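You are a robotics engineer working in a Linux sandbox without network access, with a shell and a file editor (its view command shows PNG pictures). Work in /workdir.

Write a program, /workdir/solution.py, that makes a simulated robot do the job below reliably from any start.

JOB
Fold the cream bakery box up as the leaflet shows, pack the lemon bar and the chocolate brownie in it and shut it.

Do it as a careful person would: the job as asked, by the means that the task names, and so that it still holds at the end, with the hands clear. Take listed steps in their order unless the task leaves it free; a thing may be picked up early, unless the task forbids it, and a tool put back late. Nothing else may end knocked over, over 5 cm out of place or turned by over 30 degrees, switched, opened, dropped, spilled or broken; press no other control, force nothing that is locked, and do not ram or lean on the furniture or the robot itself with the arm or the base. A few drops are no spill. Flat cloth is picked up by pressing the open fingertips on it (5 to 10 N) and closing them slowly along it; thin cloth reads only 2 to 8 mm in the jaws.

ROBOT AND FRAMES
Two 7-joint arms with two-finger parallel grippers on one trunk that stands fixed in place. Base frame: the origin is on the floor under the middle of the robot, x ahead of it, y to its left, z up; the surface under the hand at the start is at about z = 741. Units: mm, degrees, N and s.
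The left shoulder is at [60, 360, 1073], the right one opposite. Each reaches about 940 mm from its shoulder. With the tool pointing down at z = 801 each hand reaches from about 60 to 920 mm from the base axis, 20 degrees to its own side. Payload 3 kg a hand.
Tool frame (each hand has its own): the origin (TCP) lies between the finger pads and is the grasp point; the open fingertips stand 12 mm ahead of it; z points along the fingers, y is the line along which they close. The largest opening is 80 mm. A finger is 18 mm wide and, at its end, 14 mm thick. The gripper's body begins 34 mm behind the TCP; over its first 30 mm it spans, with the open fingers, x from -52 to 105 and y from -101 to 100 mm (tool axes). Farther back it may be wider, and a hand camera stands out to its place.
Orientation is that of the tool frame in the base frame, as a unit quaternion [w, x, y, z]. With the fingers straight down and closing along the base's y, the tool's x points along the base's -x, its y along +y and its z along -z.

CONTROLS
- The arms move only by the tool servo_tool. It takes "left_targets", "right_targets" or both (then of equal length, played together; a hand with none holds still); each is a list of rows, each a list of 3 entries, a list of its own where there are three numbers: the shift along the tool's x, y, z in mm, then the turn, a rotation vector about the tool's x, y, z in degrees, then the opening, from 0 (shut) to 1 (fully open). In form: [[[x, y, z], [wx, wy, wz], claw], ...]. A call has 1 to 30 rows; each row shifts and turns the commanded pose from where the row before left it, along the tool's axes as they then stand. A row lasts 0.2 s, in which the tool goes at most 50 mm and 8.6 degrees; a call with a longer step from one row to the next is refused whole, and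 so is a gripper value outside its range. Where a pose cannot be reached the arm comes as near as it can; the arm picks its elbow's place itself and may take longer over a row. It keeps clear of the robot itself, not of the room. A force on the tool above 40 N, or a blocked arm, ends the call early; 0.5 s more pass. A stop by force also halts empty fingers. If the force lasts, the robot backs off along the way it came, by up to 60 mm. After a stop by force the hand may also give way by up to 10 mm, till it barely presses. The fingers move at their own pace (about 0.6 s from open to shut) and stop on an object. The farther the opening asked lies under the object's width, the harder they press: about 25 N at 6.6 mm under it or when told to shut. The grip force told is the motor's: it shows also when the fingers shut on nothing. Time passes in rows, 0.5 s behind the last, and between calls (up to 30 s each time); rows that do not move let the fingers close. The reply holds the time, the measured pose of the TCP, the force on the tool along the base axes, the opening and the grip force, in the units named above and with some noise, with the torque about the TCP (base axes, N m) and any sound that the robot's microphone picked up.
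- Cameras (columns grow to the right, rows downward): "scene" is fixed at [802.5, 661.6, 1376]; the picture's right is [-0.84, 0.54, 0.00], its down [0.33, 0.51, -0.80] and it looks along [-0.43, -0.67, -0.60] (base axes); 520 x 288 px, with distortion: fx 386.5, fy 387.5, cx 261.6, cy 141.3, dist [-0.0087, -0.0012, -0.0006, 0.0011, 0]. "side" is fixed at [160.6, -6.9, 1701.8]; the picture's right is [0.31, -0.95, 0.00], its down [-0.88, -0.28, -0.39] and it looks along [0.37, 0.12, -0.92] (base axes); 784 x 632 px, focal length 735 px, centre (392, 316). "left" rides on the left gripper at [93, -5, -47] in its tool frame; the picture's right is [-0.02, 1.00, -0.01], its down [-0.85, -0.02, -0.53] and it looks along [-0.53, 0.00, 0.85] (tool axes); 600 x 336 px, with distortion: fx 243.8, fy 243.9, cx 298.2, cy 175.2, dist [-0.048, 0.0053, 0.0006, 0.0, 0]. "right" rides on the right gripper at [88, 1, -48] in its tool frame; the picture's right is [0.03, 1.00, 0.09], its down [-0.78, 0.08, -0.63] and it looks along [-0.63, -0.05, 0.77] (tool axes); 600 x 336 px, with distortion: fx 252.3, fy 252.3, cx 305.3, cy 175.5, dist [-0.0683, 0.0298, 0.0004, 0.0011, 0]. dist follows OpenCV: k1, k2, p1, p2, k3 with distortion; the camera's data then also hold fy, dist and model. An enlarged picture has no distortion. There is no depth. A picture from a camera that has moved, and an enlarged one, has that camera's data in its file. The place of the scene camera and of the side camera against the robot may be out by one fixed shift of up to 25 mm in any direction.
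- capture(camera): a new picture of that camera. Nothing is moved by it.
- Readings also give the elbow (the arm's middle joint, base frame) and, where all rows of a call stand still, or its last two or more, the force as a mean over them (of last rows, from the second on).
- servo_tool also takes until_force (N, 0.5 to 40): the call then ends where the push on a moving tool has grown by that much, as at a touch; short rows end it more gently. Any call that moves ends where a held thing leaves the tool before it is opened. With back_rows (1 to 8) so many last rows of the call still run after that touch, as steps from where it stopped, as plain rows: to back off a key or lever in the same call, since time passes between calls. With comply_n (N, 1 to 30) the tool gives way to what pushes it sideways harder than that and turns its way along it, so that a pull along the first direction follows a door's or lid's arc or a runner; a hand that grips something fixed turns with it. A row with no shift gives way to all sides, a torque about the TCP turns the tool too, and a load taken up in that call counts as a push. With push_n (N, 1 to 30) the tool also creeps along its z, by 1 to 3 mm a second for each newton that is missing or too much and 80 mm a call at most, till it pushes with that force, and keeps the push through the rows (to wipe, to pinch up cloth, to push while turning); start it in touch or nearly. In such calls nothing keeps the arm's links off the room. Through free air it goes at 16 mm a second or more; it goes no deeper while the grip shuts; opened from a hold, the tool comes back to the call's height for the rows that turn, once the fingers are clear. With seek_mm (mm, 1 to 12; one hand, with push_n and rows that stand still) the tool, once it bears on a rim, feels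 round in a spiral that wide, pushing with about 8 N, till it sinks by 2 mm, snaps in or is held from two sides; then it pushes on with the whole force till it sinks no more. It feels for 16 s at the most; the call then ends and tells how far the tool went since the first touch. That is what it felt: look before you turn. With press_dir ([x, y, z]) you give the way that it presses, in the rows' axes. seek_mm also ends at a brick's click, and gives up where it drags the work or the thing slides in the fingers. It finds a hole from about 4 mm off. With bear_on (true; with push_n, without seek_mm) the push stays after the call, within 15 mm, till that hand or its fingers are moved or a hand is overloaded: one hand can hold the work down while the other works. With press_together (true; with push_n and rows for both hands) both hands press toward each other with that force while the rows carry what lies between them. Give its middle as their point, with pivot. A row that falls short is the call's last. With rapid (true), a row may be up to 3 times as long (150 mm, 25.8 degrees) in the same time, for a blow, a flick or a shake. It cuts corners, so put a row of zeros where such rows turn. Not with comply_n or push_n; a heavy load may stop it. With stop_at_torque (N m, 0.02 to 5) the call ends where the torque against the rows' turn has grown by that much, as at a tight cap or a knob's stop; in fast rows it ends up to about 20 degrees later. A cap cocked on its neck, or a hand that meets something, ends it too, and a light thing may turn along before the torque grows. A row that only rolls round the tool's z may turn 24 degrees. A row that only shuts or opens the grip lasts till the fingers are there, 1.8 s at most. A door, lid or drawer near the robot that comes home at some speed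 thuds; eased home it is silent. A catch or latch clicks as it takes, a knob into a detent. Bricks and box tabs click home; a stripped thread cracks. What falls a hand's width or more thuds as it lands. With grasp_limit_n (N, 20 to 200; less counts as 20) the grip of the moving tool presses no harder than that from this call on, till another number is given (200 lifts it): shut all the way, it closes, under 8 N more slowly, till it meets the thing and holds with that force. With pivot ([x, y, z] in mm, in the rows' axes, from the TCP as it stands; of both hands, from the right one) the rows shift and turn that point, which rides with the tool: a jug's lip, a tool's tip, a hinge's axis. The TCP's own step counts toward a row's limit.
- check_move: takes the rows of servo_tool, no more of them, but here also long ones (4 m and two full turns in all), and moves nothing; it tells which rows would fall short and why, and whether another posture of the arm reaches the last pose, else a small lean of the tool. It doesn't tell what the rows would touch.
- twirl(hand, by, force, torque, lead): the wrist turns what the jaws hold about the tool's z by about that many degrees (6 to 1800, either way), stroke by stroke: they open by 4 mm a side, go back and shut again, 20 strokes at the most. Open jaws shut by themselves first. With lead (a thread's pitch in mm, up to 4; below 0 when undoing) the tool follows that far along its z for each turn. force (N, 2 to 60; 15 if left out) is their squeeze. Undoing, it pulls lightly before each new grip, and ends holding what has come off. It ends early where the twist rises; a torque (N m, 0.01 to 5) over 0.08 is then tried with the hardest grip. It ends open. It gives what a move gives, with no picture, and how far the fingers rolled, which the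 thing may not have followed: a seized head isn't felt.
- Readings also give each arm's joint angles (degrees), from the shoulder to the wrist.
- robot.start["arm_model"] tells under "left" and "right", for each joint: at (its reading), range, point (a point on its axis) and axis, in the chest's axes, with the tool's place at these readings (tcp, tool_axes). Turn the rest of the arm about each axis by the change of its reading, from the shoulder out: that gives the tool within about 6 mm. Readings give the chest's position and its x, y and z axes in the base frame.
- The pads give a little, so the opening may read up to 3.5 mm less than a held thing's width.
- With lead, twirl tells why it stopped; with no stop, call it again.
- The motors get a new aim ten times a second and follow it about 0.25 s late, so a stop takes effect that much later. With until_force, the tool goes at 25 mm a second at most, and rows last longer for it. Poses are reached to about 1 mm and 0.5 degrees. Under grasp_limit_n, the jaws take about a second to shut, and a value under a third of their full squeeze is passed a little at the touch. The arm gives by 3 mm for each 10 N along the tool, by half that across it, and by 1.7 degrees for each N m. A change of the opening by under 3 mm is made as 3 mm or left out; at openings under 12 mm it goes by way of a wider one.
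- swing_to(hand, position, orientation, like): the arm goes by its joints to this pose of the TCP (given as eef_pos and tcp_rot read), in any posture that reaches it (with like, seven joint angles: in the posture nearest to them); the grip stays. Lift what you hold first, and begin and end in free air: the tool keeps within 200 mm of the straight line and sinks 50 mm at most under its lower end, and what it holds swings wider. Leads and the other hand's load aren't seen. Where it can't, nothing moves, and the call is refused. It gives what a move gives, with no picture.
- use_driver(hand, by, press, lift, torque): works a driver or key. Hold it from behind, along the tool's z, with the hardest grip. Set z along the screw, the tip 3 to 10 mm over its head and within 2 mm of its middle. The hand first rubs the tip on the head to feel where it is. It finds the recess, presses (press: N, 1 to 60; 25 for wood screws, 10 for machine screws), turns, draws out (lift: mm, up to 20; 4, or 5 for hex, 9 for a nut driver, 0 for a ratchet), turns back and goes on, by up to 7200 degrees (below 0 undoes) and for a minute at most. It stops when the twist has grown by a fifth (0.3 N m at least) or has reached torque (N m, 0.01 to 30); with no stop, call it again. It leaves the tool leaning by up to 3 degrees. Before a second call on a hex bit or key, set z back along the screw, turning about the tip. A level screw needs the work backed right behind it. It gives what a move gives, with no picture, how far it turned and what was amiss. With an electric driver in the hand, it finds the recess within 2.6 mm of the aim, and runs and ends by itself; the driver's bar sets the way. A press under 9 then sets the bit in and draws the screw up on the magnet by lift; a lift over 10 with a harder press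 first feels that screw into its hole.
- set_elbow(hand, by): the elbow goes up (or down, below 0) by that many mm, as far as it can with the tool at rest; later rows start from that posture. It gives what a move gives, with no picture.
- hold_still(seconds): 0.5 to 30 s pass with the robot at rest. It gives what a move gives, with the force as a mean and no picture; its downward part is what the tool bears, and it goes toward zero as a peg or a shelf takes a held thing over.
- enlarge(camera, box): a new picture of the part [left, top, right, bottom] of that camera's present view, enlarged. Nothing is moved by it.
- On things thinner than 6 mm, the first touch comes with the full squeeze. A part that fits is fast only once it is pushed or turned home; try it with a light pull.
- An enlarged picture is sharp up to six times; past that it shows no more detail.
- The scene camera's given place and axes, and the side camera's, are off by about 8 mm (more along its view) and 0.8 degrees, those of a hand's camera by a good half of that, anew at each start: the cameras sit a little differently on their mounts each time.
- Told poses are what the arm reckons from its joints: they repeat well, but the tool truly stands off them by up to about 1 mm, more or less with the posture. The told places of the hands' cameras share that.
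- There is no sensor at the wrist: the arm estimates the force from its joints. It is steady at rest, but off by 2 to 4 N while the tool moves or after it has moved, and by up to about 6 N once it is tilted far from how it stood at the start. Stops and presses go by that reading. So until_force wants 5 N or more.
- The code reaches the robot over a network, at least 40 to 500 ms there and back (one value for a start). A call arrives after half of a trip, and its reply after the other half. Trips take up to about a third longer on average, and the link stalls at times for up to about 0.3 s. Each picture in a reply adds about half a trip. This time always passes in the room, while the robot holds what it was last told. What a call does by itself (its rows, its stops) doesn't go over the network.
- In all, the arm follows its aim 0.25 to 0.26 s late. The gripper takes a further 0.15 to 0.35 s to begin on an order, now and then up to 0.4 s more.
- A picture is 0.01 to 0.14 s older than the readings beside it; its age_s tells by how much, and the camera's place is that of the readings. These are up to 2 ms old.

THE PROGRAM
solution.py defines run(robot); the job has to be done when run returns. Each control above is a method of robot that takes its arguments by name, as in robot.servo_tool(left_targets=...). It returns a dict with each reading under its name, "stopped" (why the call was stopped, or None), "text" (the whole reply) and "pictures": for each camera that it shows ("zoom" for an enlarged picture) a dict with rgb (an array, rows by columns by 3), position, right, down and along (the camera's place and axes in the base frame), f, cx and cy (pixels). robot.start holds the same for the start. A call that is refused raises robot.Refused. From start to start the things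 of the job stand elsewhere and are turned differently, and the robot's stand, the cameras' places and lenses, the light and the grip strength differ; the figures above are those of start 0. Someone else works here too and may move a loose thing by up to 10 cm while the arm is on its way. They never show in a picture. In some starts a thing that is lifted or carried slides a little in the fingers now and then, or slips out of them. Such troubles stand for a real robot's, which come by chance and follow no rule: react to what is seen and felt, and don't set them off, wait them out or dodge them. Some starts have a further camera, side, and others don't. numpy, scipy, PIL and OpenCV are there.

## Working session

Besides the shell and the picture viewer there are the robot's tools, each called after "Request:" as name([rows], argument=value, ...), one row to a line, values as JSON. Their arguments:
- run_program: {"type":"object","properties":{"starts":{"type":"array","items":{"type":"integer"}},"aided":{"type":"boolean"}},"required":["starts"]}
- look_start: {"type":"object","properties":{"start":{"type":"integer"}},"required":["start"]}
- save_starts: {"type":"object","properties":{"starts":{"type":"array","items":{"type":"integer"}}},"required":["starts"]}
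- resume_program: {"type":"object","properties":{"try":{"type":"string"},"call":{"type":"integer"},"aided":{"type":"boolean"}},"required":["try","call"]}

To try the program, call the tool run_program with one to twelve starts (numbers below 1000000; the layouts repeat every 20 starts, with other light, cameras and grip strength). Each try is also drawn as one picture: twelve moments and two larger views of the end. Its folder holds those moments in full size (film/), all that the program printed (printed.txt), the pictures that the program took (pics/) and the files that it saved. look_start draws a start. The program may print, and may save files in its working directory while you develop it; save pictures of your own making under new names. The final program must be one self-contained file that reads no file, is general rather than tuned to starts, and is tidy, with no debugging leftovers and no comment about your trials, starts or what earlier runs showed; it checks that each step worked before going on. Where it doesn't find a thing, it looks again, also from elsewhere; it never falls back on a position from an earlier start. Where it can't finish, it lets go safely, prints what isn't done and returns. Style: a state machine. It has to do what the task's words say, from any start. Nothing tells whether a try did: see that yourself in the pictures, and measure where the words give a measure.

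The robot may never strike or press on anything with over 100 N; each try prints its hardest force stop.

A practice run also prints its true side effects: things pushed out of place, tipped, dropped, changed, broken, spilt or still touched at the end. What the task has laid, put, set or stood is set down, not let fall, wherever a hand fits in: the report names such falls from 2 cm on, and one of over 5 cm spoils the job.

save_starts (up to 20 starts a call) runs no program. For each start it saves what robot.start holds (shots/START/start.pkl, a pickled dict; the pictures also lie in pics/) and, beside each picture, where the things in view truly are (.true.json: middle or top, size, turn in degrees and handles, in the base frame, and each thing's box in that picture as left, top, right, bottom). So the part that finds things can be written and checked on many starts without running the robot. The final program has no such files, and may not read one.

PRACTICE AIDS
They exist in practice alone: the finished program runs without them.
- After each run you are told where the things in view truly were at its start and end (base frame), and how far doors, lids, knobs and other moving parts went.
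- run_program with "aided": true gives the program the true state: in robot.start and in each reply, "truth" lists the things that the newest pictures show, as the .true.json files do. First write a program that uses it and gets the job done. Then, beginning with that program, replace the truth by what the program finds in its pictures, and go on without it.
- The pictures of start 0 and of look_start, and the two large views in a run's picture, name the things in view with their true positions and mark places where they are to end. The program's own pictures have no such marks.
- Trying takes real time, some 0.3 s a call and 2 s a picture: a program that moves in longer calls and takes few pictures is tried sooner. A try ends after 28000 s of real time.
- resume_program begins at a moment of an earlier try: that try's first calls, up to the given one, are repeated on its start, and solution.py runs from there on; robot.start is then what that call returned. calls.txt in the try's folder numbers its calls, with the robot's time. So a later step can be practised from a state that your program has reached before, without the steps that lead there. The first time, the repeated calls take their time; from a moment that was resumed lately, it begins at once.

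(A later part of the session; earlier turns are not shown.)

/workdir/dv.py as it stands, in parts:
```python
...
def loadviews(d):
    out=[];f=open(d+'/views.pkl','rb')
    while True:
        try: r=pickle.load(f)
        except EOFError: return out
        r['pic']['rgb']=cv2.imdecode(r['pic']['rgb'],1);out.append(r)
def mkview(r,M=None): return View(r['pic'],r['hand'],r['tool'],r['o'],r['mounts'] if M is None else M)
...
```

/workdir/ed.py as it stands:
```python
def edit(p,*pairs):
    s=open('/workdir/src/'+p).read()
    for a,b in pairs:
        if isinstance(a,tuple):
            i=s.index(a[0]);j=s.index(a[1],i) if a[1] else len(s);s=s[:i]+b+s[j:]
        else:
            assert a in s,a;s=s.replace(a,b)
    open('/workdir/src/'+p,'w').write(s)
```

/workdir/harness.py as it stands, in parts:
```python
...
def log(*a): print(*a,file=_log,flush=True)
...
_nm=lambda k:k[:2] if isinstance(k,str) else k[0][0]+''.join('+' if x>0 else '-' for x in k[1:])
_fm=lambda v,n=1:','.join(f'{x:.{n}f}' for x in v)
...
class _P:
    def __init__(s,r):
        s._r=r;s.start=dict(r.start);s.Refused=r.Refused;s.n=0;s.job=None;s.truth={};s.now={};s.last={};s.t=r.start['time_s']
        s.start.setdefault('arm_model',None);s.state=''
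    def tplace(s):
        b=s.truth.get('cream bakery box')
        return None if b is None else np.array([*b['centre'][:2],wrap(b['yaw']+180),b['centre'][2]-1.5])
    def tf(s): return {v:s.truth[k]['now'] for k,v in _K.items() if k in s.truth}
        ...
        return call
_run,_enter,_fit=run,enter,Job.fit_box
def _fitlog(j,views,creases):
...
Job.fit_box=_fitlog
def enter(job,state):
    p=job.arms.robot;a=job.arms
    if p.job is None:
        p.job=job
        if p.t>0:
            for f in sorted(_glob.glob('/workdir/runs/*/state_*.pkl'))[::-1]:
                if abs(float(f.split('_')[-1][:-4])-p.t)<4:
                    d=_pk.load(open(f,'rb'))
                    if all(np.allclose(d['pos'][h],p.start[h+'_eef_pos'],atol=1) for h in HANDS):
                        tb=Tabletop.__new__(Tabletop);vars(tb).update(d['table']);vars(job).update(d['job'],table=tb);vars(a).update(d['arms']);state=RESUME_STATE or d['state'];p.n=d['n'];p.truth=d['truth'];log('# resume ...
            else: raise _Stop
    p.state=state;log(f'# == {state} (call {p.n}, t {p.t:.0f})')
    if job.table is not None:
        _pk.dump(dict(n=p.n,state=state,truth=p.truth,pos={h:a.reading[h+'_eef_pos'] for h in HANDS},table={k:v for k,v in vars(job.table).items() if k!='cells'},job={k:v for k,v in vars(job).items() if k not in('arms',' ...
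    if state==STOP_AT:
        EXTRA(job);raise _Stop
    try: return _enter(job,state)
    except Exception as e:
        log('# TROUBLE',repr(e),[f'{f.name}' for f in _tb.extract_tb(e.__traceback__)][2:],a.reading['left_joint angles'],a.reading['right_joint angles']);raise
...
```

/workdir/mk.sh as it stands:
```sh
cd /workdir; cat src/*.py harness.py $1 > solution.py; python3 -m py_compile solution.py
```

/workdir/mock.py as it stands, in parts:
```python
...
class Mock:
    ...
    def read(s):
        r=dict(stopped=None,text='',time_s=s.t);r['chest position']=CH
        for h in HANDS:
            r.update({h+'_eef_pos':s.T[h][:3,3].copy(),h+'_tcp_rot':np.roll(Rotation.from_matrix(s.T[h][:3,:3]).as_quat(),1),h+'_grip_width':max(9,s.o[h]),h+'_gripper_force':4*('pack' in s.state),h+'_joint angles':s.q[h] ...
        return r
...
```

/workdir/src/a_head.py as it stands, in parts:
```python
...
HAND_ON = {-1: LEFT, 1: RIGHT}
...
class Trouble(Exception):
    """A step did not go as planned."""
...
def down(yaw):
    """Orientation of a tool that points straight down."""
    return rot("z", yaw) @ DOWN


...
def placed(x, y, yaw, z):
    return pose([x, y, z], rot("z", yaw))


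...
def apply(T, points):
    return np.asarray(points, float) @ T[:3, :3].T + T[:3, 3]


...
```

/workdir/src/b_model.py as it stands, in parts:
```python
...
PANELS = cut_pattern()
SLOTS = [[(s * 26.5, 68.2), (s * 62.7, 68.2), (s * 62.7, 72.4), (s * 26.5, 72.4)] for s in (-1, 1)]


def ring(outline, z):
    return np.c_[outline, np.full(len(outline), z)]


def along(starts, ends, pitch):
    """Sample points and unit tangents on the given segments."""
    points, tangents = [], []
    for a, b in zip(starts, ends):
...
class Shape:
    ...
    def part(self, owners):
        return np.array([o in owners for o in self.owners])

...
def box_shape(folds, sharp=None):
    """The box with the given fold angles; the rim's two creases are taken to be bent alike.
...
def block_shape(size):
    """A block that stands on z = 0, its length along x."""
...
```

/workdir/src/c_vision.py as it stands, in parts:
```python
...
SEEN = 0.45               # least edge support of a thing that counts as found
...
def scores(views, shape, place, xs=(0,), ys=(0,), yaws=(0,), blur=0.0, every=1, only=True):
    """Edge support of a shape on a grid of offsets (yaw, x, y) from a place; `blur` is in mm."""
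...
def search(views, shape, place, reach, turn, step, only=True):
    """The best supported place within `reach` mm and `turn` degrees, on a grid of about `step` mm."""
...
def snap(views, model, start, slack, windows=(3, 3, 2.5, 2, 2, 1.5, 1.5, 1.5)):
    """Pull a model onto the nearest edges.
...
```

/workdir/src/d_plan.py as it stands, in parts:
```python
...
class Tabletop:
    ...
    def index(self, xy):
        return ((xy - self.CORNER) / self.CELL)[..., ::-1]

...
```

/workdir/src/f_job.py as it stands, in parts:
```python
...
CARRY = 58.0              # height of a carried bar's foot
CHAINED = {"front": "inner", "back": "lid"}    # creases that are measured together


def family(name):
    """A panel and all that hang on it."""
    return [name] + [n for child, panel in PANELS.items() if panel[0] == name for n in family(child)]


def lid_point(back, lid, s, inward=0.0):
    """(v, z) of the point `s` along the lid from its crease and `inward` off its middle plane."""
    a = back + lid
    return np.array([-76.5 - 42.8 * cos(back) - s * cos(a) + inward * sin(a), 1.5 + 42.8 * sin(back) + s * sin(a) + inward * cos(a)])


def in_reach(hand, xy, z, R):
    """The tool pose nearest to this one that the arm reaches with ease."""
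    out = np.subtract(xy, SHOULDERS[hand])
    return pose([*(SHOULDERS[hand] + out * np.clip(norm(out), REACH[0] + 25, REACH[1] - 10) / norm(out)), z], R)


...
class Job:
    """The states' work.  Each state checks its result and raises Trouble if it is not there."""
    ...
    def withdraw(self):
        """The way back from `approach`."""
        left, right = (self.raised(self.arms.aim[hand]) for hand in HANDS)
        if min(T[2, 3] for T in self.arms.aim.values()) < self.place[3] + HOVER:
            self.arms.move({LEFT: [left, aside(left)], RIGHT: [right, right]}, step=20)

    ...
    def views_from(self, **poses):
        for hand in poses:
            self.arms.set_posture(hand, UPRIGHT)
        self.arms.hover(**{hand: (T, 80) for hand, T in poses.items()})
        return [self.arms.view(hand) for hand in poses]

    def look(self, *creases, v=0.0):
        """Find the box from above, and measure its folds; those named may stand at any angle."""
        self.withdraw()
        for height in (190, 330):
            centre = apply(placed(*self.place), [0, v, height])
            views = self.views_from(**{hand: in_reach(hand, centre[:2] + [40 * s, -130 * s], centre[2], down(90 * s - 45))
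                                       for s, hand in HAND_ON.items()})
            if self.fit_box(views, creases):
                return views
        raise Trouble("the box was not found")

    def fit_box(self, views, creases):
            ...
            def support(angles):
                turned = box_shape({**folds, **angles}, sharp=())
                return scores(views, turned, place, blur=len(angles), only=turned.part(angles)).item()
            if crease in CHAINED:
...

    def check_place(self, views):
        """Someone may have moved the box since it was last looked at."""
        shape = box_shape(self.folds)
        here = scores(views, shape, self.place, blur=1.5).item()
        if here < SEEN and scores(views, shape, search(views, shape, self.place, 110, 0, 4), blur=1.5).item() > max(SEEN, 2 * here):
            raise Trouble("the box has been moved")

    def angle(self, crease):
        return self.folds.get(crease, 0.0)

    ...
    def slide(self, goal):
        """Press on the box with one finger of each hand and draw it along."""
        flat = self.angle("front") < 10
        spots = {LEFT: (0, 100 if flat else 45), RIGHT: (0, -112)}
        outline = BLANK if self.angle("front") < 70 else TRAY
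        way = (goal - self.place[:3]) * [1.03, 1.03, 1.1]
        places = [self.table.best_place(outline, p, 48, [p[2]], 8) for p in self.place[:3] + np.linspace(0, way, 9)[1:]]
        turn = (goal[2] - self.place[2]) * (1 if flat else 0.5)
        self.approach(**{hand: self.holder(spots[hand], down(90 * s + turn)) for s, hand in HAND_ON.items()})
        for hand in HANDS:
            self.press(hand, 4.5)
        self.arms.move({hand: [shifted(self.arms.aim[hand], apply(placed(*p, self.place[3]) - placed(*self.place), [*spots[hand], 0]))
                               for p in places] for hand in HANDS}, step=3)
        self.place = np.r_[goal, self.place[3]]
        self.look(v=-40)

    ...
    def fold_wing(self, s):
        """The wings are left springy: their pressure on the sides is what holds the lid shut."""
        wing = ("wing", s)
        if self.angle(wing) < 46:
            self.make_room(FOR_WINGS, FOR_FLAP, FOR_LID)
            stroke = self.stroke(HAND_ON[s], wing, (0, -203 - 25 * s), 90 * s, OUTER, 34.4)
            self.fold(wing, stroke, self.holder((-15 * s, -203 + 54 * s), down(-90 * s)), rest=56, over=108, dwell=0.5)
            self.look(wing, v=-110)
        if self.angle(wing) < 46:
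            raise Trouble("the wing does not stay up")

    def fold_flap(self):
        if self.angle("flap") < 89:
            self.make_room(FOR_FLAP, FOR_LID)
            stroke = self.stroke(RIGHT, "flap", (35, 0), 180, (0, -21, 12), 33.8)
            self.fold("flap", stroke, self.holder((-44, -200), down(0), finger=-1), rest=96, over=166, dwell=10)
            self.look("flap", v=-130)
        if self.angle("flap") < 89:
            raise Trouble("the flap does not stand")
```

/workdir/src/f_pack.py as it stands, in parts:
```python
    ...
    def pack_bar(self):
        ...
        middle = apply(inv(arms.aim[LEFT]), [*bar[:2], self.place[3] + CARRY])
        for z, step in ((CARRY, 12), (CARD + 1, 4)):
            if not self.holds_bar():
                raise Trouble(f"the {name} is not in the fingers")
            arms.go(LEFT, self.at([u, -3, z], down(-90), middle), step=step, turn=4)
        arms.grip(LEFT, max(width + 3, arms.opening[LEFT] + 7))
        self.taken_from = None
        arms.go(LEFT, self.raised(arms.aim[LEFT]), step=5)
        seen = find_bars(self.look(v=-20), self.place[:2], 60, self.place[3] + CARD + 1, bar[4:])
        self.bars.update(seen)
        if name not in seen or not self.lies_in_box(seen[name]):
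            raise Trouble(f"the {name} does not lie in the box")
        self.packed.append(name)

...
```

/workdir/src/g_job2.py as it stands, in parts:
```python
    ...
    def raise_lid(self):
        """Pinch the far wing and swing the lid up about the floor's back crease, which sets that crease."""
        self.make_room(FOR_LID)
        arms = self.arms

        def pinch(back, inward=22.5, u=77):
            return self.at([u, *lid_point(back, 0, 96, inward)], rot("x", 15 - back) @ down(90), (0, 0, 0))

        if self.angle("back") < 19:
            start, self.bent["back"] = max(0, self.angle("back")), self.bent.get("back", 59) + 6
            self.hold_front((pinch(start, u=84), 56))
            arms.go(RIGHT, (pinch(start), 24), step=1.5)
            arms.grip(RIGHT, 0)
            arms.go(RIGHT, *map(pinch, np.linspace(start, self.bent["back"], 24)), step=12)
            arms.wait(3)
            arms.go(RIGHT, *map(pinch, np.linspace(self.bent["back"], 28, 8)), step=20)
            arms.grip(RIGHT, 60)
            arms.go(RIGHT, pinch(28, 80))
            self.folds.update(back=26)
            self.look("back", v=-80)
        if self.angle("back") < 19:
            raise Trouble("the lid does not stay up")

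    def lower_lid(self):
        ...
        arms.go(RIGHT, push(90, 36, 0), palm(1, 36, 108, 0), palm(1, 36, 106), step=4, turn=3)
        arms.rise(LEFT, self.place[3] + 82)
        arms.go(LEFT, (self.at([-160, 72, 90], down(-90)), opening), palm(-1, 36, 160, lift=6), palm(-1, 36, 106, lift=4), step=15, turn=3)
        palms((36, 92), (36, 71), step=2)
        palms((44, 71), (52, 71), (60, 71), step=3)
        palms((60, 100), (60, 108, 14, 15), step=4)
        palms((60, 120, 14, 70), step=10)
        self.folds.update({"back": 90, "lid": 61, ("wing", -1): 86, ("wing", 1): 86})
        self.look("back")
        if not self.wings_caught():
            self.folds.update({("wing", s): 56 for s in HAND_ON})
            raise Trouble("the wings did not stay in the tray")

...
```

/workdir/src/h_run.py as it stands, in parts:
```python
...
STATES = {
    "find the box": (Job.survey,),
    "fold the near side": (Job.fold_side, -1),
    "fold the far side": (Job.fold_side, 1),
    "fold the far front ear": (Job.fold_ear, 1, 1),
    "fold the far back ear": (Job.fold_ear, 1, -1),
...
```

```bash
cd /workdir && cat dv.py mock.py last.sh; ls runs | tail -12
```

```text
import glob,pickle,time
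exec(''.join(open(f).read() for f in sorted(glob.glob('/workdir/src/*.py'))))
np.set_printoptions(precision=1,suppress=True,linewidth=200)
def draw(v,items,s=2,crop=None):
    im=cv2.resize(np.clip(v.rgb*(0.6+0.4*v.clear[...,None]),0,255).astype(np.uint8)[:,:,::-1],None,fx=s,fy=s,interpolation=cv2.INTER_CUBIC)
    for shape,T in items:
        C=inv(v.camera())@T
        for p in v.pixels(apply(C,shape.points[shape.visible(inv(C)[:3,3])])):
            x,y=np.round((p+.5)*s-.5).astype(int)
            if 0<=x<im.shape[1] and 0<=y<im.shape[0]: im[y,x]=(0,0,255)
    return im
def tplace(b): return np.array([*b['centre'][:2],wrap(b['yaw']+180),b['foot_top_z'][0]])
def loadviews(d):
    out=[];f=open(d+'/views.pkl','rb')
    while True:
        try: r=pickle.load(f)
        except EOFError: return out
        r['pic']['rgb']=cv2.imdecode(r['pic']['rgb'],1);out.append(r)
def mkview(r,M=None): return View(r['pic'],r['hand'],r['tool'],r['o'],r['mounts'] if M is None else M)
def grid(ims,n):
    ims=ims+[ims[0]*0]*(-len(ims)%n)
    return np.vstack([np.hstack(ims[i:i+n]) for i in range(0,len(ims),n)])
import os;os.environ["OMP_NUM_THREADS"]=os.environ["OPENBLAS_NUM_THREADS"]="1"
exec(open("/workdir/dv.py").read())
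import arm,sys
CH=np.array([0,0,1073.])
MAPS=pickle.load(open('maps.pkl','rb'))
class Mock:
    class Refused(Exception): pass
    def __init__(s):
        s.q={h:np.array(arm.AM[h]['at'],float) for h in HANDS};s.T={h:shifted(arm.fk(h,s.q[h])[0],CH) for h in HANDS}
        for h in HANDS: s.T[h][:3,:3]=spin(unspin(s.T[h][:3,:3]))
        s.o={h:80 for h in HANDS};s.rec={};s.t=0;s.state='';s.start=dict(s.read(),arm_model=arm.AM);s.verbose=False
    def read(s):
        r=dict(stopped=None,text='',time_s=s.t);r['chest position']=CH
        for h in HANDS:
            r.update({h+'_eef_pos':s.T[h][:3,3].copy(),h+'_tcp_rot':np.roll(Rotation.from_matrix(s.T[h][:3,:3]).as_quat(),1),h+'_grip_width':max(9,s.o[h]),h+'_gripper_force':4*('pack' in s.state),h+'_joint angles':s.q[h].copy(),h+'_force':np.zeros(3)})
        return r
    def note(s,miss=0):
        f=sys._getframe(2);st=[]
        while f.f_code.co_name not in('enter','dry'):
            if f.f_code.co_name not in('go','move','<listcomp>'): st.append(f'{f.f_code.co_name}:{f.f_lineno-f.f_code.co_firstlineno}')
            f=f.f_back
        a,na=arm.balls(LEFT,s.q[LEFT]);b,nb=arm.balls(RIGHT,s.q[RIGHT]);D=norm(a[:,None,:3]-b[None,:,:3],axis=2)-a[:,None,3]-b[None,:,3]
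        H=np.outer(np.isin(na,('hand','box','cam','m7')),np.isin(nb,('hand','box','cam','m7')))
        D=D-25*np.outer(np.isin(na,('hand','box','cam')),~np.isin(nb,('hand','box','cam','m7')))
        lim=min(np.min(np.r_[s.q[h]-np.array(arm.AM[h]['range'])[:,0],np.array(arm.AM[h]['range'])[:,1]-s.q[h]]) for h in HANDS)
        for k,M in(('arm',np.where(H,999,D)),('hand',np.where(H,D,999)),('lim',np.array([[lim]]))):
            i,j=np.unravel_index(M.argmin(),M.shape);v=(round(M[i,j]),na[i],nb[j],'<'.join(st[-2:]),s.q[LEFT].round(),s.q[RIGHT].round())
            if v[0]<s.rec.get((s.state,k),(999,))[0]: s.rec[s.state,k]=v
            if s.verbose and k=='arm': print(s.state,*v)
    def servo_tool(s,**kw):
        rows={h:kw[h+'_targets'] for h in HANDS if h+'_targets' in kw};n=len(next(iter(rows.values())));acc=0
        for i in range(n):
            for h in rows:
                d,w,o=rows[h][i];s.T[h]=s.T[h]@pose(d,spin(w));s.o[h]=o*80;acc+=norm(d)+3*norm(w)
            if acc>25 or i==n-1:
                acc=0
                for h in rows: s.q[h]=arm.follow(h,s.q[h],shifted(s.T[h],-CH),1)
                s.note()
        s.t+=0.2*n+0.8;return s.read()
    def swing_to(s,hand,position,orientation,like):
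        s.q[hand]=arm.follow(hand,like,shifted(s.T[hand],-CH),1);s.note();s.t+=1.2;return s.read()
    def hold_still(s,seconds): s.t+=seconds+.3;return s.read()
Arms.view=lambda s,h:None
Job.fit_box=lambda s,v,c:True
scores=lambda *a,**k:np.array(1.0)
def dry(n,verbose=None):
    global find_bars
    tb,p,T=MAPS[n];r=Mock();j=Job(r);j.table=Tabletop.__new__(Tabletop);vars(j.table).update(tb);j.place=p.copy()
    B={k:np.r_[T[m]['centre'][:2],T[m]['yaw'],p[3]+11,T[m]['size']] for k,m in((LEMON,'lemon bar'),(BROWNIE,'chocolate brownie'))}
    def find_bars(views,c,reach,levels,size):
        if reach>100: return {k:v for k,v in B.items() if k not in j.packed}
        return {k:np.r_[apply(placed(*j.place),[-35 if k in j.packed or not j.packed else 35,-3,0])[:2],j.place[2]+90,p[3]+4,B[k][4:]] for k in B}
    r.state='start';j.look();pl={};r.rec={}
    for st in list(STATES)[1:]:
        r.state=st;r.verbose=verbose and verbose in st
        try: enter(j,st)
        except Trouble as e: print('  trouble',st,e)
        if 'first' in st: j.bars={k:v if k in j.packed else B[k] for k,v in j.bars.items()}
        pl.setdefault(tuple(j.place[:3].round().astype(int).tolist()),st.replace('fold the ','')[:9])
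    o=[f"{st.replace('fold the ','')}:{k[0]}{v[0]}"+(f"[{v[1]},{v[2]}]" if k!='lim' and v[1:3]!=('m7','fb') else '')+'@'+v[3].split('<')[0] for (st,k),v in r.rec.items() if v[0]<dict(arm=LIM,hand=0,lim=2)[k] and (k!='hand' or 'look' in v[3] or 'room' in v[3] or 'withd' in v[3] or 'appr' in v[3])]
    print(n,' '.join(f'{v}{k}' for k,v in pl.items()).replace(', ',','),'\n    ','; '.join(o),flush=True)
LIM=18
if __name__=='__main__':
    from multiprocessing import Pool
    Pool(2).map(dry,[int(a) for a in sys.argv[1:]] or sorted(MAPS),1)
cat $(ls -d /workdir/runs/* | tail -1)/log.txt
056_start23
056_start24
056_start25
056_start31
056_start38
056_start39
057_start15
058_start15
059_start4
060_start15
061_start15
062_start15
```

```bash
cd /workdir && cat > t9.py <<'EOF'
from dv import *
import sys
R=loadviews(glob.glob('runs/'+sys.argv[1]+'*')[0])
for a,b in zip(R,R[1:]):
    if b['n']==a['n']+1 and any('look:' in x for x in a['by']):
        vs=[mkview(a),mkview(b)];tf=b['tf'];folds={k:v for k,v in tf.items() if abs(v)>3};folds['inner']=(tf['rim']+tf['inner'])/2;folds.pop('rim',0)
        c='back' if 'lid' in a['state'] else 'front';place=b['tplace']
        opts=[{c:x,CHAINED[c]:y} for x in range(0,100,6) for y in range(0,100,6)]
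        res=[];t=time.time()
        for o in opts:
            s0=box_shape({**folds,**o},sharp=());s1=box_shape({**folds,**o})
            res.append([scores(vs,s0,place,blur=2,only=s0.part(o)).item(),scores(vs,s1,place,blur=2,only=s1.part(family(c))).item(),scores(vs,s1,place,blur=2).item(),scores(vs,s1,place,blur=3.5).item()])
        res=np.array(res)
        print(a['n'],c,'true',round(folds.get(c,0)),round(folds.get(CHAINED[c],0)),round(tf['rim']),[tuple(opts[i].values()) for i in res.argmax(0)],flush=True)
EOF
time python3 t9.py 060
```

```text
160 front true 0 0 0 [(0, 0), (0, 0), (0, 0), (0, 0)]
186 front true 90 89 70 [(90, 84), (90, 84), (90, 84), (90, 84)]
202 front true 52 59 55 [(96, 84), (48, 60), (48, 60), (54, 60)]
223 front true 52 59 55 [(0, 96), (0, 6), (90, 96), (90, 96)]
244 front true 52 59 55 [(0, 96), (96, 84), (90, 96), (90, 96)]
258 front true 52 59 55 [(96, 84), (48, 60), (48, 60), (54, 60)]
272 front true 52 59 55 [(96, 84), (48, 60), (48, 60), (54, 60)]
294 front true 52 59 55 [(96, 66), (96, 78), (0, 96), (96, 6)]
322 front true 52 59 55 [(48, 60), (48, 60), (48, 60), (48, 60)]
359 front true 52 59 55 [(48, 60), (48, 60), (48, 60), (48, 60)]
394 front true 52 57 54 [(48, 60), (54, 42), (54, 42), (54, 42)]
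424 back true 90 61 53 [(90, 90), (96, 54), (96, 54), (96, 54)]
440 back true 90 73 50 [(90, 72), (90, 72), (90, 72), (90, 72)]
real	2m50.049s
user	2m47.302s
sys	0m0.375s
```

```bash
cd /workdir && python3 - <<'EOF'
from ed import *
edit('f_job.py',('''                turned = box_shape({**folds, **angles}, sharp=())
                return scores(views, turned, place, blur=len(angles), only=turned.part(angles)).item()''','''                turned = box_shape({**folds, **angles})
                return scores(views, turned, place, blur=len(angles), only=turned.part(family(crease))).item()'''))
EOF
cat > t8.py <<'EOF'
from dv import *
import sys
for d in sys.argv[1:]:
  for dd in sorted(glob.glob('runs/'+d+'*')):
    R=loadviews(dd);print(dd)
    for a,b in zip(R,R[1:]):
        if b['n']==a['n']+1 and any('look:' in x for x in a['by']) and b['tplace'] is not None:
            vs=[mkview(a),mkview(b)];j=Job.__new__(Job);j.place=a['place'].copy();tf=dict(b['tf']);j.folds=dict(a['folds']);tf['inner']=(tf['rim']+tf['inner'])/2
            w,*g=STATES[a['state']];n=w.__name__
            c={'fold_side':('side',*g),'fold_ear':('ear',*g),'fold_front':'front','fold_wing':('wing',*g),'fold_flap':'flap'}.get(n,'back' if 'lid' in n else None)
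            if c is None: continue
            t=time.time();ok=j.fit_box(vs,[c]);print(a['n'],ok,j.place-b['tplace'],c,[(round(j.angle(k)),round(tf[k])) for k in {c,CHAINED.get(c,c)}],round(time.time()-t,1))
EOF
python3 t8.py 057 059 060
```

```text
runs/057_start15
54 True [-0.1 -0.6  0.  -0.8] ('side', -1) [(-1, 0)] 0.8
75 True [ 0.5 -1.2 -0.2 -0.8] ('side', -1) [(89, 87)] 0.8
97 True [-0.  -1.2  0.3 -0.8] ('side', 1) [(88, 87)] 0.8
113 True [-0.1 -1.5 -0.4 -0.8] ('ear', 1, 1) [(84, 84)] 0.9
128 True [-0.4 -0.6  0.4 -0.8] ('ear', 1, -1) [(87, 86)] 1.0
143 True [-0.3 -0.3  0.3 -0.8] ('ear', -1, 1) [(86, 85)] 0.9Traceback (most recent call last):
  File "/workdir/t8.py", line 5, in <module>
    R=loadviews(dd);print(dd)
  File "/workdir/dv.py", line 14, in loadviews
    out=[];f=open(d+'/views.pkl','rb')
             ~~~~^^^^^^^^^^^^^^^^^^^^^
FileNotFoundError: [Errno 2] No such file or directory: 'runs/059_start4/views.pkl'
```

```bash
cd /workdir && python3 t8.py 060; python3 mock.py 2 11; ./mk.sh
```

```text
runs/060_start15
160 True [-0.4 -0.5  0.1 -0.8] ('ear', -1, -1) [(86, 84)] 1.0
186 True [-0.1 -0.9  0.  -0.8] front [(86, 89), (89, 90)] 3.4
202 True [-0.9 -1.5  0.1 -0.8] ('wing', -1) [(1, 0)] 0.9
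223 True [-1.4 -0.6  0.4 -0.8] ('wing', -1) [(55, 53)] 0.9
244 True [-1.3 -0.1  0.2 -0.8] ('wing', 1) [(57, 55)] 0.9
258 True [-0.6 -0.1  0.8 -0.8] flap [(63, 1)] 0.9
272 True [-0.7 -2.  -0.1 -0.8] flap [(63, 1)] 0.9
294 True [-0.4  0.1 -0.1 -0.8] flap [(99, 98)] 1.0
424 True [17.2 39.3 -0.4 -0.8] back [(38, 61), (99, 90)] 3.5
440 True [15.  33.9 -0.7 -0.8] back [(69, 73), (87, 90)] 3.5
  trouble lock the front wall the tabs are not in their slots
2 near side(479,-60,-27) near wing(569,-24,-27) pack the (545,-24,-39) 
     
  trouble lock the front wall the tabs are not in their slots
11 near side(455,-281,-39) near wing(533,-155,-33) flap(545,-149,-24) pack the (449,-245,-30) 
     near back ear:a12@look:2; far wing:a14@look:2; flap:a-2@fold:11; raise the lid:a13@raise_lid:13
```

```bash
cd /workdir && python3 - <<'EOF'
from ed import *
edit('f_job.py',
(('    def look(self, *creases','    def check_place'),'''    def look(self, *creases):
        """Find the box from above, and measure its folds; those named may stand at any angle."""
        self.withdraw()
        v = min(0, 0.5 * np.mean(PANELS[creases[0]][3], 0)[1]) if creases else -30
        for height in (190, 330):
            centre = apply(placed(*self.place), [0, v, height])
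            views = self.views_from(**{hand: in_reach(hand, centre[:2] + [40 * s, -130 * s], centre[2], down(90 * s - 45))
                                       for s, hand in HAND_ON.items()})
            support, place, folds = find_box(views, self.place, self.folds, creases)
            if support > SEEN:
                self.place, self.folds = place, folds
                return views
        raise Trouble("the box was not found")

'''),
('self.look(v=-40)','self.look()'),('self.look(wing, v=-110)','self.look(wing)'),('self.look("flap", v=-130)','self.look("flap")'),
('CHAINED = {"front": "inner", "back": "lid"}    # creases that are measured together\n',''),
(('def family(name)','def lid_point'),''))
edit('f_pack.py',('self.look(v=-20)','self.look()'))
edit('g_job2.py',('self.look("back", v=-80)','self.look("back")'))
edit('b_model.py',('''for s in (-1, 1)]


def ring''','''for s in (-1, 1)]
CHAINED = {"front": "inner", "back": "lid"}    # creases that move together


def family(name):
    """A panel and all that hang on it."""
    return [name] + [n for child, panel in PANELS.items() if panel[0] == name for n in family(child)]


def ring'''))
edit('c_vision.py',('def find_bars(','''def find_box(views, place, folds, creases):
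    """Edge support, place and folds of the box; the named creases may stand at any angle."""
    shape = box_shape(folds)
    sure = ~shape.part([name for crease in creases for name in family(crease)])
    near, far = (search(views, shape, p, 10, 4, 2.5, sure) for p in (place, search(views, shape, place, 130, 36, 10)))
    return max((fit_box(views, p, folds, creases) for p in [near] + [far] * int(norm(far - near) > 5)), key=lambda fit: fit[0])


def fit_box(views, place, folds, creases):
    folds = dict(folds)
    for crease in creases:
        def support(angles):
            turned = box_shape({**folds, **angles})
            return scores(views, turned, place, blur=len(angles), only=turned.part(family(crease))).item()
        if crease in CHAINED:
            options = [{crease: a, CHAINED[crease]: b} for a in range(0, 100, 6) for b in range(0, 100, 6)]
        else:
            options = [{crease: a} for a in range(-30 * (crease[0] == "ear"), 135, 3)]
        folds.update(max(options, key=support))
    moved = [name for crease in creases for name in {crease, CHAINED.get(crease, crease)}]
    moved += [name for name in PANELS if name[0] == "ear" and PANELS[name][0] in creases]
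    sharp = [name for name in folds if folds[name] > 40]

    def model(q):
        folds.update(zip(moved, q[3:]))
        return box_shape(folds, sharp), placed(*q[:3], place[3])

    q = snap(views, model, [*place[:3], *[folds.get(name, 0) for name in moved]], [4, 4, 2] + [8] * len(moved))
    place = np.r_[q[:3], place[3]]
    return scores(views, model(q)[0], place).item(), place, folds


def find_bars('''))
s=open('harness.py').read()
i=s.index('_run,_enter,_fit=');j=s.index('def enter(job,state)')
s=s[:i]+'''_run,_enter,_fit,_fb=run,enter,find_box,find_bars
def find_box(views,place,folds,creases):
    p=_CUR[0];t=_time.time();r=_fit(views,place,folds,creases);tp=p.tplace();tf=p.tf()
    log('# fit',r[0]>SEEN,_fm(r[1]),'' if tp is None else 'err '+_fm(r[1]-tp),'s%.2f'%r[0],' '.join(f'{_nm(k)}={v:.0f}'+(f'/{tf[k]:.0f}' if k in tf else '') for k,v in r[2].items()),'%.1fs'%(_time.time()-t));return r
def find_bars(views,*a):
    r=_fb(views,*a);log('#  bars',*[f"{k[:3]} {_fm(b,0)} s{scores(views,block_shape(b[4:]),b[:4]).item():.2f}" for k,b in r.items()]);return r
_cp=Job.check_place
def _cplog(j,views):
    log('  check %.2f'%scores(views,box_shape(j.folds),j.place,blur=1.5).item());_cp(j,views)
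Job.check_place=_cplog
_CUR=[None]
'''+s[j:]
s=s.replace("s._r=r;s.start","_CUR[0]=s;s._r=r;s.start")
open('harness.py','w').write(s)
s=open('t8.py').read()
s=s.replace("ok=j.fit_box(vs,[c])","ok,j.place,j.folds=find_box(vs,j.place,j.folds,[c]);ok=round(ok,2)")
open('t8.py','w').write(s)
s=open('mock.py').read()
s=s.replace("Job.fit_box=lambda s,v,c:True","find_box=lambda v,p,f,c:(1,p,f)").replace("j.place=p.copy()","j.place=p.copy();j.arms.clicks=2")
open('mock.py','w').write(s)
EOF
python3 t8.py 060 | tail -5; python3 mock.py; ./mk.sh
```

```text
258 0.62 [-0.6 -0.1  0.8 -0.8] flap [(63, 1)] 0.9
272 0.58 [-0.7 -2.  -0.1 -0.8] flap [(63, 1)] 1.0
294 0.78 [-0.4  0.1 -0.1 -0.8] flap [(99, 98)] 1.0
424 0.55 [ -5.3 -10.7  -0.2  -0.8] back [(85, 61), (79, 90)] 3.7
440 1.02 [ 0.2  0.2  0.2 -0.8] back [(74, 73), (89, 90)] 6.9
1 near side(523,-40,-21) flap(541,-22,-21) 
     far wing:a17@look:2
2 near side(479,-60,-27) near wing(569,-24,-27) pack the (545,-24,-39) 
     
3 near side(440,-160,-30) near wing(572,-52,-27) pack the (554,-154,-51) 
     
4 near side(603,-198,-33) near wing(723,-84,-39) pack the (645,-72,-51) 
     
5 near side(441,-196,-34) near wing(543,-136,-36) flap(567,-124,-27) pack the (441,-220,-21) 
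     flap:a12@fold:11
7 near side(419,-73,-13) near wing(581,59,-42) pack the (527,53,-60) 
     
8 near side(611,-185,-33) near wing(623,-95,-39) 
     
11 near side(455,-281,-39) near wing(533,-155,-33) flap(545,-149,-24) pack the (449,-245,-30) 
     near back ear:a11@look:2; far wing:a14@look:2; flap:a-2@fold:11; raise the lid:a13@raise_lid:13
12 near side(541,-128,-21) far front(511,-134,-27) near wing(613,-122,-36) 
     
13 near side(444,-114,-30) near wing(534,-18,-21) pack the (486,-96,-36) 
     
14 near side(514,-237,-36) near wing(664,-159,-54) pack the (544,-183,-51) 
     flap:a9@fold:11
15 near side(444,-110,-24) near wing(534,-14,-21) pack the (528,-50,-39) 
     
18 near side(611,-189,-33) near wing(635,-105,-42) 
     
19 near side(458,-143,-27) near wing(596,-137,-33) 
     
```

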